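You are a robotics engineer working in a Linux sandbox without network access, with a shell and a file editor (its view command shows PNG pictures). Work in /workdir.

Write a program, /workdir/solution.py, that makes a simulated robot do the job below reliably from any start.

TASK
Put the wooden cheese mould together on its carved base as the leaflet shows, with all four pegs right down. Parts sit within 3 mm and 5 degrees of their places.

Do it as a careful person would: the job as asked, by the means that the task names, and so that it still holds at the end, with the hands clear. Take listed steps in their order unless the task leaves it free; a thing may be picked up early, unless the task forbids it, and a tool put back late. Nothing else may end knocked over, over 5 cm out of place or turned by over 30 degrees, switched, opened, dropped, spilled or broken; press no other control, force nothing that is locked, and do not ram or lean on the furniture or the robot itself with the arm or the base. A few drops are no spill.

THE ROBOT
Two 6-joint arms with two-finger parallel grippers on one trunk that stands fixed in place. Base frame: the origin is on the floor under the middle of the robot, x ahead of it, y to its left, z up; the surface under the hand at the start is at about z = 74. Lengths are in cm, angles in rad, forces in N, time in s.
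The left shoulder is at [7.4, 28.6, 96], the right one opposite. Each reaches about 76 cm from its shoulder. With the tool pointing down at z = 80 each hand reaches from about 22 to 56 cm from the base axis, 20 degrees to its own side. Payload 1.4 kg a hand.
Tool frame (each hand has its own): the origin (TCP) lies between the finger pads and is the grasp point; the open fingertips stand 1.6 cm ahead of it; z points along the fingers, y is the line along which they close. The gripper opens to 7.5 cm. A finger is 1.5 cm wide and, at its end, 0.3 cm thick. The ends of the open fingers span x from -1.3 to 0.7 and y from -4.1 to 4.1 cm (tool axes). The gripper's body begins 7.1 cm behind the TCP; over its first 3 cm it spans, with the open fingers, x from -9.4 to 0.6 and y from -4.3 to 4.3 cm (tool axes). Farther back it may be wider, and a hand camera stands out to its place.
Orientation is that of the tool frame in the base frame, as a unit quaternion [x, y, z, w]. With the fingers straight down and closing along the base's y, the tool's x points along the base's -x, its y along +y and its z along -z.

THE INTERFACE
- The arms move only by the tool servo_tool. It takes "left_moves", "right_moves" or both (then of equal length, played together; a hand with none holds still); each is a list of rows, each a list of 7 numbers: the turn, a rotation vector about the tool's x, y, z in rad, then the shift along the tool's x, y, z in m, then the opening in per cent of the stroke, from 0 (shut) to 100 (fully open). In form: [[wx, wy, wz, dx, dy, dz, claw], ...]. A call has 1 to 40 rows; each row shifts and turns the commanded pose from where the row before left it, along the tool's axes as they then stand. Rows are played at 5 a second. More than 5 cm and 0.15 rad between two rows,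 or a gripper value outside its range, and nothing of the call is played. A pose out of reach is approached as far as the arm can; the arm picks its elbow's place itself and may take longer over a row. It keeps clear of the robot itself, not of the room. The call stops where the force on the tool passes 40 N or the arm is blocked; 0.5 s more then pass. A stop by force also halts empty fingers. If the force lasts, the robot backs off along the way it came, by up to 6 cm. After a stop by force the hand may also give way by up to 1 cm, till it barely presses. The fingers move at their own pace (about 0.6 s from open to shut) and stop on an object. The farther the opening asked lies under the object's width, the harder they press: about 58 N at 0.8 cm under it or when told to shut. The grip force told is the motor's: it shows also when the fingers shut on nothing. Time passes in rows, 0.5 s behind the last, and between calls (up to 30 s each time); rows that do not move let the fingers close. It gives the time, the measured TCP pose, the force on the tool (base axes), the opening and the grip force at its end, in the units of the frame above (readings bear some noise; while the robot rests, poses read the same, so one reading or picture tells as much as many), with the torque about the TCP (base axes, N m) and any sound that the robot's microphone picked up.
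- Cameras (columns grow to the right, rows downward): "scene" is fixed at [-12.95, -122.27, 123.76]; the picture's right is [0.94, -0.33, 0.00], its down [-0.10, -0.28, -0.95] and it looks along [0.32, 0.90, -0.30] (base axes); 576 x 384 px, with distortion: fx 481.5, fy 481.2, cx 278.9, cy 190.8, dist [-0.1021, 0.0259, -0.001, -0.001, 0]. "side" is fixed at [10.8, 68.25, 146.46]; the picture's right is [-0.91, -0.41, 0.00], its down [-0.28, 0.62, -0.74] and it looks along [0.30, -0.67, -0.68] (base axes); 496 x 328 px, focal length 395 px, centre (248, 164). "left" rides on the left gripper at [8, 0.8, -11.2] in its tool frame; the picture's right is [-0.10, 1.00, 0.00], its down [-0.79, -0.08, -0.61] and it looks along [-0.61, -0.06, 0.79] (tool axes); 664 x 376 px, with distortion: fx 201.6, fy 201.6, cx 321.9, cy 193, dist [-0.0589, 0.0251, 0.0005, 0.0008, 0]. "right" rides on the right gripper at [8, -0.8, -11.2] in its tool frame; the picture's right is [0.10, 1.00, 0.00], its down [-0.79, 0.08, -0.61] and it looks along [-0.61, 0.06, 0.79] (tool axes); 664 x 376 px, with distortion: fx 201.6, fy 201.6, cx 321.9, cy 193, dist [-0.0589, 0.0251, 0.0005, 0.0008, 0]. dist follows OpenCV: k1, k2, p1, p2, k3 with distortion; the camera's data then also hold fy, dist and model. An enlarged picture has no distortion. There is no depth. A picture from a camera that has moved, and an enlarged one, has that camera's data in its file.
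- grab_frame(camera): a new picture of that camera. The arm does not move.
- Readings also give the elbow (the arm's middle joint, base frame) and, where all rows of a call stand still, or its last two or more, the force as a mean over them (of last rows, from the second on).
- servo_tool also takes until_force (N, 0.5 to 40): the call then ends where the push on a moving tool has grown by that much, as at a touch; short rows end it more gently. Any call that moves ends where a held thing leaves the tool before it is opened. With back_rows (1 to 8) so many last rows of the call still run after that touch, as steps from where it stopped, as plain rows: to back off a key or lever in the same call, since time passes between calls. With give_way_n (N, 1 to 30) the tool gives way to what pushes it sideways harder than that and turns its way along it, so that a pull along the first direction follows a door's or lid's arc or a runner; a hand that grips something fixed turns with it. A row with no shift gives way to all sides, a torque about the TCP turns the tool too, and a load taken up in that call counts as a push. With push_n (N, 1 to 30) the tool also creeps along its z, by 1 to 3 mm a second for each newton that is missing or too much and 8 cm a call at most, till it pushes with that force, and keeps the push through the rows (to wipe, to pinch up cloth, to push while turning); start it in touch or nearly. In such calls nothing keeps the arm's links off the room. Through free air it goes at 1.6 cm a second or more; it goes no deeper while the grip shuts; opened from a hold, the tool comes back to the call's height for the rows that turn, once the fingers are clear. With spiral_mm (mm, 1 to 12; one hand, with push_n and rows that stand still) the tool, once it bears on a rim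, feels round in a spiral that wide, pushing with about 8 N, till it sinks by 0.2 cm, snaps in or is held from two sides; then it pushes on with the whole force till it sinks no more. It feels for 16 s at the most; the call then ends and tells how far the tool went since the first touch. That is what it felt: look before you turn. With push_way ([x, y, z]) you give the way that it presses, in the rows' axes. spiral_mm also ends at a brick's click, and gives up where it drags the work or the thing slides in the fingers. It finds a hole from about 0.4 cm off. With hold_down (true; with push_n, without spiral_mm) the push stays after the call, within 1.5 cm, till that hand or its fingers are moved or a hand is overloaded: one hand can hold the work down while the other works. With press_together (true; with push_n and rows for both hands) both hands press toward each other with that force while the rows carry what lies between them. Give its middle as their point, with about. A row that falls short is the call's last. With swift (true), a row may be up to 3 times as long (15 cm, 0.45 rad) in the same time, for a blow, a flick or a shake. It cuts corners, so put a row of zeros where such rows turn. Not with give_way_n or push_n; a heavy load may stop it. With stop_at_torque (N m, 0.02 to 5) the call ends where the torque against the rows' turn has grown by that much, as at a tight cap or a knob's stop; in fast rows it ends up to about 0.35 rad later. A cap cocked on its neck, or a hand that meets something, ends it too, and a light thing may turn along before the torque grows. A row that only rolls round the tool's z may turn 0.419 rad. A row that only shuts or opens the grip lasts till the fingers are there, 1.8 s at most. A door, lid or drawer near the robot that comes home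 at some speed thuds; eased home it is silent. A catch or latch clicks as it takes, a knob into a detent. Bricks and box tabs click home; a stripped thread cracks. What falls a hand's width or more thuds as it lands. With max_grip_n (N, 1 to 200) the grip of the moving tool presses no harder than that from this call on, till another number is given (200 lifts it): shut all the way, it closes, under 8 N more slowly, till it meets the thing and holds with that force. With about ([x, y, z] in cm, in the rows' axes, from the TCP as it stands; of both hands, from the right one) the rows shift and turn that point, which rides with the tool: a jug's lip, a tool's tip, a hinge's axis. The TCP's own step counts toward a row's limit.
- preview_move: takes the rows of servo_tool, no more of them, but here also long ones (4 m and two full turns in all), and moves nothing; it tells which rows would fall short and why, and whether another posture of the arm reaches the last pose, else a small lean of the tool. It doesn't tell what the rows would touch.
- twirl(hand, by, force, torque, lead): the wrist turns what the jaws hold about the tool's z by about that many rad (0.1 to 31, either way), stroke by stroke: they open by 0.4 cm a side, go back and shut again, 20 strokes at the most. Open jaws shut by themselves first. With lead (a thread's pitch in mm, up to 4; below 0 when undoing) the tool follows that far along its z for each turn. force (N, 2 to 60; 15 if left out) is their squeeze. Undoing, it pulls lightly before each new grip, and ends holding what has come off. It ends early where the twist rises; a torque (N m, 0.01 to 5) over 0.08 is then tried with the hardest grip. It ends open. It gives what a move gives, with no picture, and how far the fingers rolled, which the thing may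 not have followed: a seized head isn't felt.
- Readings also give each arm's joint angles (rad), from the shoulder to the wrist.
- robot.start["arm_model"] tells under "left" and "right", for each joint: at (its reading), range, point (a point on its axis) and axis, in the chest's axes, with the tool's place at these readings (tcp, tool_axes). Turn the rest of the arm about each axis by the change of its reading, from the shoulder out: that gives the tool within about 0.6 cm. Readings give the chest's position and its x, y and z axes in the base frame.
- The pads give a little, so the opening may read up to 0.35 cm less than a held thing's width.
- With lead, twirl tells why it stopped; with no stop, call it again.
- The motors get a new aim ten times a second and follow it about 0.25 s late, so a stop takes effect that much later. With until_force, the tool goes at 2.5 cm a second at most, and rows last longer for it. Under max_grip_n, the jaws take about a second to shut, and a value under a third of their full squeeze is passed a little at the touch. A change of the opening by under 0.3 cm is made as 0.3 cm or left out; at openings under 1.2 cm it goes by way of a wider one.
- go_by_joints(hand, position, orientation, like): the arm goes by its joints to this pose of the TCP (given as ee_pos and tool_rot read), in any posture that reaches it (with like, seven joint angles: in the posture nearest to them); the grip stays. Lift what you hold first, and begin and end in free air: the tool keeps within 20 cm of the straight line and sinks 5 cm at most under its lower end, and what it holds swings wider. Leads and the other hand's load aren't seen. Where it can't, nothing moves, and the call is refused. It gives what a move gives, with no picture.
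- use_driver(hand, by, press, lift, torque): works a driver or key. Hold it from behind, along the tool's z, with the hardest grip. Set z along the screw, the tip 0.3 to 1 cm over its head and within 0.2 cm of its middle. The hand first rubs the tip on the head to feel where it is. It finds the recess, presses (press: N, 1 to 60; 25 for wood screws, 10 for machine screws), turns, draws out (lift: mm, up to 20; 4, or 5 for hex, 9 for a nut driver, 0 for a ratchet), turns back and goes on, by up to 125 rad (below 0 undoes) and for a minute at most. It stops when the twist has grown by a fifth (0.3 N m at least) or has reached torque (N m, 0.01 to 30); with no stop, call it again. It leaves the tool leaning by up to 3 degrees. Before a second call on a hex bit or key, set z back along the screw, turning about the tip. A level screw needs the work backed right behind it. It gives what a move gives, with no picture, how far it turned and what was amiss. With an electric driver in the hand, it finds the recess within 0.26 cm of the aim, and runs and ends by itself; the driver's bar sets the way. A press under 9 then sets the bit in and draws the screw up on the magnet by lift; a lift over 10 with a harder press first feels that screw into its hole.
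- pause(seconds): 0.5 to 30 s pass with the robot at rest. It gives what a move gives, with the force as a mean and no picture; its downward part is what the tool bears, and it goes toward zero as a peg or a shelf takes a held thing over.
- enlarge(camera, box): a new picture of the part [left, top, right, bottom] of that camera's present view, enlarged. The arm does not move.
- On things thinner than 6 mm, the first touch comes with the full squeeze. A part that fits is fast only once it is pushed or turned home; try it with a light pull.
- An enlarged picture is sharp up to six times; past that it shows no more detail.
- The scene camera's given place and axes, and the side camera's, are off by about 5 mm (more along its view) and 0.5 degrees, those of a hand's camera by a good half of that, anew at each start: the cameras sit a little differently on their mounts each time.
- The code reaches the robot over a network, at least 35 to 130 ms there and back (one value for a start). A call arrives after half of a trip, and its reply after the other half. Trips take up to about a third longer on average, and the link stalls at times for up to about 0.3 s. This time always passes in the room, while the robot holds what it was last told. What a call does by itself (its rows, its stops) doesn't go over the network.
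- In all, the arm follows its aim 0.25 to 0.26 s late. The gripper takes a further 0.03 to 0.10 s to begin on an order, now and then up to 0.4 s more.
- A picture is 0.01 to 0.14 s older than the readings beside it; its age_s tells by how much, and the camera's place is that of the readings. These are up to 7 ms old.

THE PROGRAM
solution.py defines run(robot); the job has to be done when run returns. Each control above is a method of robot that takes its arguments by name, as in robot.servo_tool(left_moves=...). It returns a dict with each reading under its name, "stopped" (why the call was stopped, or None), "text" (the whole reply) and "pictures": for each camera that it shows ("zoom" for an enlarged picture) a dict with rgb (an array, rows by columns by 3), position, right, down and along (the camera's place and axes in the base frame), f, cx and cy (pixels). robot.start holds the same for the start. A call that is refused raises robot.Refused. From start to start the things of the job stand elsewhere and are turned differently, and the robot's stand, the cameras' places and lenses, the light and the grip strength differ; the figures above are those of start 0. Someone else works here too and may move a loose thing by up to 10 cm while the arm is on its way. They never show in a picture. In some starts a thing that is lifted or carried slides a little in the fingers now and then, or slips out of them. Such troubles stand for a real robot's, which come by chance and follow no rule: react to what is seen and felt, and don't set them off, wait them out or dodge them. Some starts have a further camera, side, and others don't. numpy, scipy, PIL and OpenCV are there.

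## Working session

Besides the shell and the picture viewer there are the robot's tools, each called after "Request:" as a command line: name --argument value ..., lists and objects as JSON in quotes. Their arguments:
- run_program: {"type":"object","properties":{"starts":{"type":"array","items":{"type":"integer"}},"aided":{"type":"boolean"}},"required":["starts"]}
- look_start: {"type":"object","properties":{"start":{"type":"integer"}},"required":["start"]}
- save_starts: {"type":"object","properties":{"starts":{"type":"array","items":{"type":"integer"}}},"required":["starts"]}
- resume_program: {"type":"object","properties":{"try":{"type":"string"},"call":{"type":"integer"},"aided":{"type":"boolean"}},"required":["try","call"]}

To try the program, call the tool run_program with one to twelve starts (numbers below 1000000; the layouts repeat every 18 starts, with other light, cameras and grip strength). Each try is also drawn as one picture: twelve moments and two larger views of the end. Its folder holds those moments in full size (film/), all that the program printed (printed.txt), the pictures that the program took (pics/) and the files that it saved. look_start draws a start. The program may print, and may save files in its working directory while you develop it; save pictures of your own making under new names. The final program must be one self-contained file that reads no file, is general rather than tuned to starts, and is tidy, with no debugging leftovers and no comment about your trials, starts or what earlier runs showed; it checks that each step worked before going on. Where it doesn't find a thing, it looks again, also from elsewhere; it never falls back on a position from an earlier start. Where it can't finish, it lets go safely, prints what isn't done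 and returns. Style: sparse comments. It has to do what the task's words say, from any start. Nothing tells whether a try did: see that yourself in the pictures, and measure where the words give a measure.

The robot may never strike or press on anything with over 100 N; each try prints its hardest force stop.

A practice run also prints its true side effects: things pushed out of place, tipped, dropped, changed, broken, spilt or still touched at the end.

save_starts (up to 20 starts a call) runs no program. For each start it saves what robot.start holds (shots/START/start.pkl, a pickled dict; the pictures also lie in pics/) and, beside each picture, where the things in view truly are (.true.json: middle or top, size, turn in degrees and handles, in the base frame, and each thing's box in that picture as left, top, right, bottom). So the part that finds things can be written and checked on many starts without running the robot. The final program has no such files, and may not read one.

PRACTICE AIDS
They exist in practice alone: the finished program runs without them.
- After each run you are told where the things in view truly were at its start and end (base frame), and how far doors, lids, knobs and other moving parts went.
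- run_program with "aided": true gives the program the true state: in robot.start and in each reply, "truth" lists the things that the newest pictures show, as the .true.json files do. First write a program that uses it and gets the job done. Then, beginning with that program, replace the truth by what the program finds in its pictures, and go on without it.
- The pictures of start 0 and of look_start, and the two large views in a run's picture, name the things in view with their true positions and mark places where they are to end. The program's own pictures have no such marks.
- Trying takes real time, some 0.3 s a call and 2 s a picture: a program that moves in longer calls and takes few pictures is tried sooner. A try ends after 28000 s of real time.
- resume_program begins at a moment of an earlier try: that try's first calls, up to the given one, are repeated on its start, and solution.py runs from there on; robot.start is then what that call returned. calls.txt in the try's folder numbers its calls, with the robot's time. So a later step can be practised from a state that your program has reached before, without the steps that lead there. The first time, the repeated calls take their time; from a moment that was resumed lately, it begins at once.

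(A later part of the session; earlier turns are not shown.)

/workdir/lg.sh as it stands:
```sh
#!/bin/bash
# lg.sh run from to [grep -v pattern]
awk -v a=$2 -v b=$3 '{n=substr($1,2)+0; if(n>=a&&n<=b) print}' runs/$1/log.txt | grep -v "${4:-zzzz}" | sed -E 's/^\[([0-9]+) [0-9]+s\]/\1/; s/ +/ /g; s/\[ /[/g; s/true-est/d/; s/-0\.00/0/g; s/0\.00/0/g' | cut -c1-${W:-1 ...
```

```bash
cd /workdir && W=150 ./lg.sh 038_start26 326 409 '^[0-9]* \(peg\|tenon\|slott\)'; cd runs/038_start26 && ls fit3[5-9]*.jpg fit40*.jpg | tr '\n' ' '
```

```text
326 slide miss [0.19 0.09 0.07] [0.15 -0.43 0.14] F [0.7, -0.4, 0.0]
327 look left base 0.88 [37.68 8.08 4.38] err [-0.04] [-1.44 -4.05] f 448 
327 tenon 0.94 [-0.05 -5.80 1.39 -0.18 0.05 -0.01] d [-0.07 -0.03 0.01]
327 slott 0.99 [5.82 0.07 1.38 0.42 0.03 -90.42] d [-0.06 0.03 0.02]
327 tenon 0.95 [0.02 5.73 1.42 -0.68 0.04 0.38] d [-0.01 0.06 -0.02]
327 peg nan [-7.23 -5.90 2.30 0.23 0.50 0] d [-0.05 0.04 0]
327 peg 0.91 [7.17 -5.83 2.14 -0.08 -0.62 0] d [0 0.05 0.06]
327 HELD peg 0.99 [3.52 5.76 8.79 -0.07 -0.10 -135.04] d [-0.01 0 0.01] grip [-0.16 0.02 7.11]
327 slott 0.85 [-5.86 -0.08 1.40 -0.14 -0.08 89.38] d [0.03 0 0]
328 settle True 1 [-0.11 0.03 -0.56] [0.03 -0.24 -0.36]
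329 sink 0.86 [-0.09 0.09 -0.54] F [-0.4, 0.2, 1.7]
330 press 3 moved [-0.02 -0.01 -0.04] F [0.6, -0.7, 8.8]
331 >> gauge
332 look left base 0.87 [37.59 7.91 4.19] err [-0.09] [-1.49 -4.19] f 453 
332 tenon 0.87 [-0.06 -5.80 1.38 -0.24 0.04 -0.01] d [-0.05 -0.03 0.02]
332 slott 0.99 [5.81 0.09 1.39 0.38 -0.07 -90.46] d [-0.05 0.01 0.01]
332 tenon 0.94 [0.02 5.74 1.41 -0.99 0.02 0.44] d [-0.02 0.04 -0.01]
332 peg nan [-7.23 -5.90 2.30 0.23 0.50 0] d [-0.05 0.04 0]
332 peg 0.93 [7.17 -5.83 2.14 -0.13 -0.72 0] d [0.01 0.04 0.06]
332 HELD peg 0.99 [3.87 6.12 7.37 -0.87 -0.30 -134.39] d [0.04 0.03 0.03] grip [-0.16 0.02 7.11]
332 slott 0.77 [-5.87 -0.05 1.40 -0.24 -0.02 89.15] d [0.04 -0.04 0]
332 look left base 0.87 [37.59 7.89 4.19] err [-0.10] [-1.54 -4.24] f 453 
332 tenon 0.89 [-0.06 -5.81 1.38 -0.27 0.03 -0.02] d [-0.05 -0.03 0.02]
332 slott 0.99 [5.81 0.09 1.39 0.39 -0.11 -90.47] d [-0.05 0 0.01]
332 tenon 0.94 [0.03 5.74 1.40 -1.07 -0.02 0.46] d [-0.01 0.04 0]
332 peg nan [-7.23 -5.90 2.30 0.23 0.50 0] d [-0.05 0.04 0]
332 peg 0.93 [7.17 -5.83 2.14 -0.15 -0.73 0] d [0.01 0.04 0.06]
332 HELD peg 0.99 [3.90 6.13 7.39 -0.80 -0.27 -134.39] d [0.02 0.01 0.01] grip [-0.14 0 7.09]
332 slott 0.77 [-5.87 -0.05 1.40 -0.29 0.01 89.05] d [0.05 -0.04 0]
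333 sink -1.51 [0.23 -0.12 1.26] F [0.6, -0.2, 0.1]
334 slide miss [0.01 -0.04 0.07] [0.18 0.21 0.22] F [-1.6, 0.0, 0.2]
335 slide miss [0.04 -0.04 -0.02] [0.18 0.22 0.18] F [0.3, -0.9, -0.2]
336 look left base 0.86 [37.45 8.00 4.34] err [0.03] [-1.78 -3.92] f 587 
336 tenon 0.88 [-0.03 -5.82 1.40 -0.23 -0.05 -0.01] d [-0.08 -0.02 0]
336 slott 0.95 [5.82 0.06 1.39 0 -0.05 -90.48] d [-0.07 0.03 0.01]
336 tenon 0.91 [0.05 5.70 1.40 -0.86 0.13 0.57] d [-0.04 0.09 0]
336 peg nan [-7.23 -5.90 2.30 0.23 0.50 0] d [-0.05 0.04 0]
336 peg 0.81 [7.17 -5.83 2.17 -0.08 -0.34 0] d [-0.02 0.05 0.03]
336 HELD peg 0.91 [7.71 5.76 6.46 0.06 -0.31 -135.33] d [-0.08 -0.05 -0.06] grip [-0.14 0 7.09]
336 slott 0.85 [-5.97 -0.08 1.40 -0.17 -0.01 88.92] d [0.13 -0.01 0]
340 settle True 4 [-0.16 0.02 -0.33] [0.58 -0.75 -3.20]
341 look left base 0.88 [37.47 7.97 4.40] err [-0.06] [-1.77 -3.85] f 587 
341 tenon 0.92 [-0.03 -5.81 1.40 -0.23 0.01 0.04] d [-0.08 -0.02 0]
341 slott 0.95 [5.82 0.07 1.39 -0.12 -0.10 -90.49] d [-0.08 0.03 0.01]
341 tenon 0.91 [0.05 5.68 1.40 -1.15 0.18 0.61] d [-0.05 0.09 0]
341 peg nan [-7.23 -5.90 2.30 0.23 0.50 0] d [-0.05 0.04 0]
341 peg 0.91 [7.18 -5.83 2.16 -0.12 -0.29 0] d [-0.02 0.04 0.04]
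341 HELD peg 0.70 [7.40 5.82 5.74 -0.29 -0.93 -131.86] d [-0.10 0.01 -0.04] grip [-0.14 0 7.09]
341 slott 0.81 [-5.95 -0.08 1.40 -0.21 0.02 88.87] d [0.12 -0.01 0]
342 settle True 1 [-0.13 0.07 -0.33] [0.77 -0.76 -3.17]
343 look left base 0.88 [37.46 7.98 4.44] err [-0.07] [-1.78 -3.83] f 582 
343 tenon 0.93 [-0.03 -5.82 1.40 -0.24 0.04 0.05] d [-0.08 -0.02 0]
343 slott 0.95 [5.82 0.07 1.39 -0.11 -0.10 -90.52] d [-0.08 0.03 0.01]
343 tenon 0.91 [0.05 5.68 1.39 -1.17 0.18 0.59] d [-0.05 0.08 0.01]
343 peg nan [-7.23 -5.90 2.30 0.23 0.50 0] d [-0.05 0.04 0]
343 peg 0.92 [7.17 -5.82 2.16 -0.14 -0.31 0] d [-0.01 0.04 0.04]
343 HELD peg 0.70 [7.39 5.75 5.82 -0.12 -1.10 -131.86] d [-0.10 -0.03 -0.02] grip [-0.14 0 7.09]
343 slott 0.84 [-5.95 -0.08 1.40 -0.14 0.04 88.95] d [0.11 -0.01 0]
344 sink 1.12 [-0.09 0.05 -0.66] F [0.3, -0.1, 1.8]
345 press 4 moved [-0.02 -0.07 -0.32] F [0.3, -1.4, 4.4]
346 press 7 moved [0 -0.07 -0.46] F [0.5, 0.4, 6.6]
348 look left base 0.89 [37.49 7.89 4.34] err [-0.14] [-2.04 -4.30] f 596 
348 tenon 0.96 [-0.05 -5.82 1.39 -0.35 -0.02 0.10] d [-0.06 -0.02 0.01]
348 slott 0.99 [5.82 0.07 1.37 -1.00 -0.46 -90.52] d [-0.03 0 0.03]
348 tenon 0.88 [0.09 5.69 1.41 -1.18 0.67 0.83] d [-0.12 0.08 0.09]
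348 peg nan [-7.23 -5.90 2.30 0.23 0.50 0] d [-0.05 0.04 0]
348 peg nan [7.17 -5.82 2.16 -0.14 -0.31 0] d [-0.01 0.04 0.04]
348 HELD peg 0.39 [7.29 5.85 4.35 0.05 -1.24 -131.81] d [-0.09 -0.03 0.25] grip [-0.14 0 7.09]
348 slott 0.84 [-6.08 -0.07 1.40 0.01 -0.20 88.48] d [0.24 -0.01 0.10]
349 look left base 0.82 [37.61 7.97 4.39] err [0.01] [-1.37 -4.51] f 285 
349 tenon 0.95 [-0.12 -5.82 1.41 -0.06 -0.09 0.09] d [0.02 0 -0.01]
349 slott 0.91 [5.76 0.08 1.39 -0.49 -0.15 -90.50] d [0.05 0 0.01]
349 tenon 0.93 [0.03 5.75 1.41 -0.45 0.25 0.47] d [-0.04 0.06 0.09]
349 peg nan [-7.23 -5.90 2.30 0.23 0.50 0] d [-0.05 0.04 0]
349 peg 0.90 [7.14 -5.82 2.20 -0.23 -1.13 0] d [0.06 0.03 0]
349 HELD peg 0.91 [6.98 5.61 5.32 -0.13 -7.97 -131.87] d [-0.06 -0.09 -0.69] grip [0.33 0.01 6.28]
349 slott 0.58 [-6.08 -0.07 1.40 0.01 -0.20 88.48] d [0.24 -0.01 0.10]
350 sink -1.58 [0.17 -0.10 1.01] F [0.0, -0.4, -2.0]
351 sink -2.67 [-0.42 -0.03 1.55] F [2.0, -1.3, -0.9]
352 sink -1.62 [-0.30 0.02 0.66] F [1.2, -0.9, -1.8]
353 slide miss [-0.72 -0.03 0.42] [-0.01 1.29 -0.09] F [1.8, -0.2, -1.9]
354 look left base 0.64 [37.69 8.10 3.83] err [0.01] [-1.25 -4.55] f 502 
354 tenon 0.33 [-0.12 -5.82 1.41 -0.06 -0.09 0.09] d [-0.78 0.08 0.99]
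354 slott 0.39 [5.76 0.08 1.39 -0.49 -0.15 -90.50] d [-1.33 0.25 2.31]
354 tenon 0.65 [-2.26 5.69 1.46 3.35 -0.09 0.56] d [0.36 0.32 1.44]
354 peg nan [-7.23 -5.90 2.30 0.23 0.50 0] d [-0.98 -0.16 -0.20]
354 peg 0.23 [7.14 -5.82 2.20 -0.23 -1.13 0] d [-1.11 0.35 2.10]
354 HELD peg 0.82 [4.50 5.63 8.42 0.85 0.11 -134.37] d [0.18 0.19 -0.72] grip [0.28 -0.01 6.35]
354 slott 0.47 [-6.08 -0.07 1.40 0.01 -0.20 88.48] d [-1.28 -0.16 0.10]
362 settle False 8 [-0.38 -0.10 -0.79] [-0.47 0.83 -3.66]
363 sink 1.09 [0.37 0.13 -0.94] F [1.4, -0.7, -0.7]
364 press 3 moved [0.31 -0.21 -0.25] F [0.2, -0.1, 2.8]
365 >> gauge
366 look left base 0.51 [36.91 7.59 6.89] err [-0.12] [-0.77 -4.83] f 516 
366 tenon 0.21 [-0.12 -5.82 1.41 -0.06 -0.09 0.09] d [-0.88 0.11 0.79]
366 slott 0.14 [5.76 0.08 1.39 -0.49 -0.15 -90.50] d [-1.70 0.17 1.31]
366 tenon 0.57 [-2.26 5.69 1.46 3.35 -0.09 0.56] d [-0.37 0.27 0.74]
366 peg nan [-7.23 -5.90 2.30 0.23 0.50 0] d [-1.04 -0.07 0.10]
366 peg 0.36 [7.14 -5.82 2.20 -0.23 -1.13 0] d [-1.04 0.40 1.50]
366 HELD peg 0.89 [3.95 5.69 6.89 1.01 2.51 -134.16] d [0.25 0.11 -0.69] grip [0.28 -0.01 6.35]
366 slott 0.13 [-6.08 -0.07 1.40 0.01 -0.20 88.48] d [-1.64 -0.12 0.30]
366 look left base 0.69 [36.77 7.52 6.92] err [-0.14] [-1.37 -4.40] f 516 
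366 tenon 0.55 [-0.12 -5.82 1.41 -0.06 -0.09 0.09] d [-0.88 0.11 0.79]
366 slott 0.64 [3.07 0.18 1.44 -1.06 0.23 -83.41] d [0.97 0.09 1.27]
366 tenon 0.69 [-2.73 5.73 1.43 1.55 -0.06 2.06] d [0.10 0.13 0.77]
366 peg nan [-7.23 -5.90 2.30 0.23 0.50 0] d [-1.04 -0.07 0.10]
366 peg 0.09 [7.14 -5.82 2.20 -0.23 -1.13 0] d [-1.04 0.40 1.50]
366 HELD peg 0.80 [3.83 5.53 7.34 0.31 -2.77 -134.25] d [0.11 0.08 -1.13] grip [0.49 -0.04 5.84]
366 slott 0.21 [-6.08 -0.07 1.40 0.01 -0.20 88.48] d [-1.64 -0.12 0.30]
367 sink -1.56 [0.23 -0.19 1.14] F [0.8, 0.6, -2.0]
368 slide miss [0.15 0.34 0.56] [1.42 -0.80 0.03] F [1.2, 0.0, -1.7]
371 settle False 3 [0.18 0.47 0.38] [1.47 -0.75 -0.03]
372 slide miss [-0.09 0.40 -0.32] [1.35 0.13 0.02] F [1.1, -1.7, 1.4]
373 look left base 0.89 [36.55 7.47 6.96] err [-0.25] [-2.23 -3.49] f 628 
373 tenon 0.60 [-0.12 -5.82 1.41 -0.06 -0.09 0.09] d [-0.79 -0.01 0.29]
373 slott 0.96 [4.71 0.06 1.42 3.56 0.22 -86.25] d [0.03 -0.05 0.59]
373 tenon 0.88 [-1.51 5.79 1.77 0.33 -1.31 0.52] d [-0.03 0.05 -0.07]
373 peg nan [-7.23 -5.90 2.30 0.23 0.50 0] d [-0.91 0.11 -0.10]
373 peg 0.07 [7.14 -5.82 2.20 -0.23 -1.13 0] d [-0.91 -0.03 0.70]
373 HELD peg 0.75 [5.00 5.33 6.49 0.22 -2.02 -135.06] d [-0.05 0.06 -0.99] grip [0.49 -0.04 5.84]
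373 slott 0.94 [-7.06 -0.09 1.40 -0.13 -0.25 94.00] d [-0.14 0.03 0]
378 settle False 5 [-0.02 0.25 -0.85] [-0.36 0.26 0.48]
379 look left base 0.86 [36.60 7.45 6.96] err [-0.24] [-2.30 -3.43] f 618 
379 tenon 0.74 [-0.72 -5.89 1.49 0.49 -1.01 -0.61] d [-0.15 0.09 0.21]
379 slott 0.91 [4.74 0.06 1.41 1.54 0.12 -86.59] d [0.01 0.02 0.59]
379 tenon 0.89 [-1.36 5.78 1.58 0.37 -0.84 0.63] d [-0.01 0.03 0.22]
379 peg nan [-7.23 -5.90 2.30 0.23 0.50 0] d [-0.91 0.11 -0.10]
379 peg 0.03 [7.14 -5.82 2.20 -0.23 -1.13 0] d [-0.81 -0.05 0.70]
379 HELD peg 0.52 [5.53 5.61 6.36 -0.06 0.36 -135.48] d [-0.18 -0.05 -1.06] grip [0.49 -0.04 5.84]
379 slott 0.73 [-7.08 -0.08 1.40 -0.07 -0.12 94.29] d [0 0.09 0.10]
380 look left base 0.81 [36.61 7.33 7.03] err [-0.27] [-2.88 -3.93] f 261 
380 tenon 0.78 [-0.69 -5.92 1.49 0.59 -0.73 -0.90] d [-0.19 0.12 0.21]
380 slott 0.80 [4.75 0.11 1.41 1.55 -0.03 -86.71] d [0 -0.03 0.59]
380 tenon 0.89 [-1.37 5.79 1.51 -0.35 -0.26 0.40] d [-0.03 -0.02 0.29]
380 peg nan [-7.23 -5.90 2.30 0.23 0.50 0] d [-0.91 0.11 -0.10]
380 peg 0.16 [7.14 -5.82 2.20 -0.23 -1.13 0] d [-0.81 -0.05 0.70]
380 HELD peg 0.82 [5.44 5.55 6.27 0.45 -1.06 -135.55] d [-0.14 -0.08 -0.96] grip [0.46 -0.05 5.91]
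380 slott 0.59 [-7.08 -0.08 1.40 -0.07 -0.12 94.29] d [0 0.09 0.10]
385 settle False 5 [-0.14 -0.04 -0.59] [-1.94 1.05 1.33]
386 look left base 0.87 [36.71 7.44 6.97] err [-0.25] [-2.05 -3.75] f 639 
386 tenon 0.65 [-0.72 -5.91 1.47 0.34 -0.21 -1.13] d [-0.07 0.18 0.23]
386 slott 0.92 [4.76 0.07 1.41 0.55 -0.04 -86.78] d [0.04 -0.01 0.59]
386 tenon 0.90 [-1.32 5.78 1.48 0.44 -0.10 0.62] d [0.01 0.02 0.42]
386 peg nan [-7.23 -5.90 2.30 0.23 0.50 0] d [-0.91 0.11 0]
386 peg 0 [7.14 -5.82 2.20 -0.23 -1.13 0] d [-0.79 0.05 0.60]
386 HELD peg 0.79 [6.04 6.07 4.84 -0.62 9.75 -136.37] d [0 -0.05 0.31] grip [-0.21 -0.02 7.22]
386 slott 0.89 [-7.15 -0.01 1.40 -0.03 -0.04 94.50] d [0.16 0 0.30]
391 settle False 5 [-0.10 0.08 -0.38] [-2.44 2.99 2.57]
392 look left base 0.81 [36.69 7.40 6.99] err [-0.17] [-2.31 -4.29] f 639 
392 tenon 0.80 [-0.86 -5.89 2.07 0.46 -1.06 -0.75] d [-0.01 0.09 -0.27]
392 slott 0.70 [4.91 -0.06 1.39 -0.31 0.41 -88.58] d [0.01 -0.09 1.11]
392 tenon 0.71 [-1.20 5.67 1.43 1.60 -0.65 -1.52] d [0.12 0.15 0.77]
392 peg nan [-7.23 -5.90 2.30 0.23 0.50 0] d [-1.00 0.13 -0.10]
392 peg 0.22 [7.14 -5.82 2.20 -0.23 -1.13 0] d [-0.94 -0.23 0.90]
392 HELD peg 0.82 [5.89 5.57 6.09 1.51 1.29 -137.60] d [0.07 -0.03 0.21] grip [-0.10 -0.01 7.09]
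392 slott 0.68 [-6.79 0.01 1.40 0.02 0.02 93.09] d [-0.30 0 0]
397 settle False 5 [0.14 -0.01 -0.34] [-0.06 1.42 5.20]
398 sink 1.14 [-0.06 0.23 -0.87] F [-1.0, -1.2, 4.1]
399 press 4 moved [0 -0.08 -0.23] F [0.0, 0.3, 6.1]
400 press 7 moved [-0.05 -0.03 -0.43] F [-0.1, 0.2, 7.2]
402 look left base 0.89 [36.48 7.43 6.90] err [-0.21] [-2.07 -3.30] f 634 
402 tenon 0.72 [-0.74 -5.87 1.65 0.33 -1.33 -0.14] d [-0.11 0.06 0.05]
402 slott 0.95 [4.82 -0.05 1.39 0.50 0.14 -87.88] d [0.06 0 0.61]
402 tenon 0.90 [-1.25 5.73 1.46 0.75 -0.52 0.15] d [-0.03 0.08 0.34]
402 peg nan [-7.23 -5.90 2.30 0.23 0.50 0] d [-0.91 0.11 0]
402 peg 0.03 [7.14 -5.82 2.20 -0.23 -1.13 0] d [-0.81 -0.05 0.70]
402 HELD peg 0.85 [6.24 6.07 3.86 -0.61 8.06 -140.21] d [-0.03 -0.07 0.77] grip [-0.52 0 7.57]
402 slott 0.64 [-6.96 0 1.40 -0.01 -0.01 93.64] d [-0.02 -0.01 0.20]
403 sink -3.04 [0.36 -0.32 2.60] F [0.5, -1.1, -1.2]
404 sink -2.53 [0.22 -0.19 2.05] F [0.7, -1.5, -2.2]
405 slide miss [0.31 -0.36 0.70] [-0.59 -0.83 -0.14] F [-0.1, 0.7, -3.4]
406 look left base 0.40 [36.48 7.43 6.90] err [-0.21] [-2.07 -3.30] f 487 FAILED 
406 tenon 0.72 [-0.74 -5.87 1.65 0.33 -1.33 -0.14] d [-2.14 0.68 1.05]
406 slott 0.95 [4.82 -0.05 1.39 0.50 0.14 -87.88] d [-2.63 0.93 3.41]
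406 tenon 0.90 [-1.25 5.73 1.46 0.75 -0.52 0.15] d [-3.01 0.45 3.64]
406 peg nan [-7.23 -5.90 2.30 0.23 0.50 0] d [-2.96 -0.07 0.30]
406 peg 0.03 [7.14 -5.82 2.20 -0.23 -1.13 0] d [-3.09 0.92 2.30]
406 HELD peg 0.85 [6.24 6.07 3.86 -0.61 8.06 -140.21] d [-3.34 0.76 5.07] grip [-0.52 0 7.57]
406 slott 0.64 [-6.96 0 1.40 -0.01 -0.01 93.64] d [-2.54 0.09 1.60]
407 look left base 0.41 [36.48 7.43 6.90] err [-0.21] [-2.07 -3.30] f 262 FAILED 
407 tenon 0.72 [-0.74 -5.87 1.65 0.33 -1.33 -0.14] d [-2.14 0.68 1.05]
407 slott 0.95 [4.82 -0.05 1.39 0.50 0.14 -87.88] d [-2.63 0.93 3.41]
407 tenon 0.90 [-1.25 5.73 1.46 0.75 -0.52 0.15] d [-3.01 0.45 3.64]
407 peg nan [-7.23 -5.90 2.30 0.23 0.50 0] d [-2.96 -0.07 0.30]
407 peg 0.03 [7.14 -5.82 2.20 -0.23 -1.13 0] d [-3.09 0.92 2.30]
407 HELD peg 0.85 [6.24 6.07 3.86 -0.61 8.06 -140.21] d [-3.34 0.76 5.07] grip [-0.52 0 7.57]
407 slott 0.64 [-6.96 0 1.40 -0.01 -0.01 93.64] d [-2.54 0.09 1.60]
407 TROUBLE the base is not where it was
407 >> back_off
409 slide miss [0.32 -0.32 0.91] [-0.95 -1.30 0.03] F [0.7, 0.0, -4.1]
409 >> back_off
fit354.jpg fit366.jpg fit373.jpg fit379.jpg fit380.jpg fit386.jpg fit392.jpg fit402.jpg fit406.jpg fit407.jpg 
```

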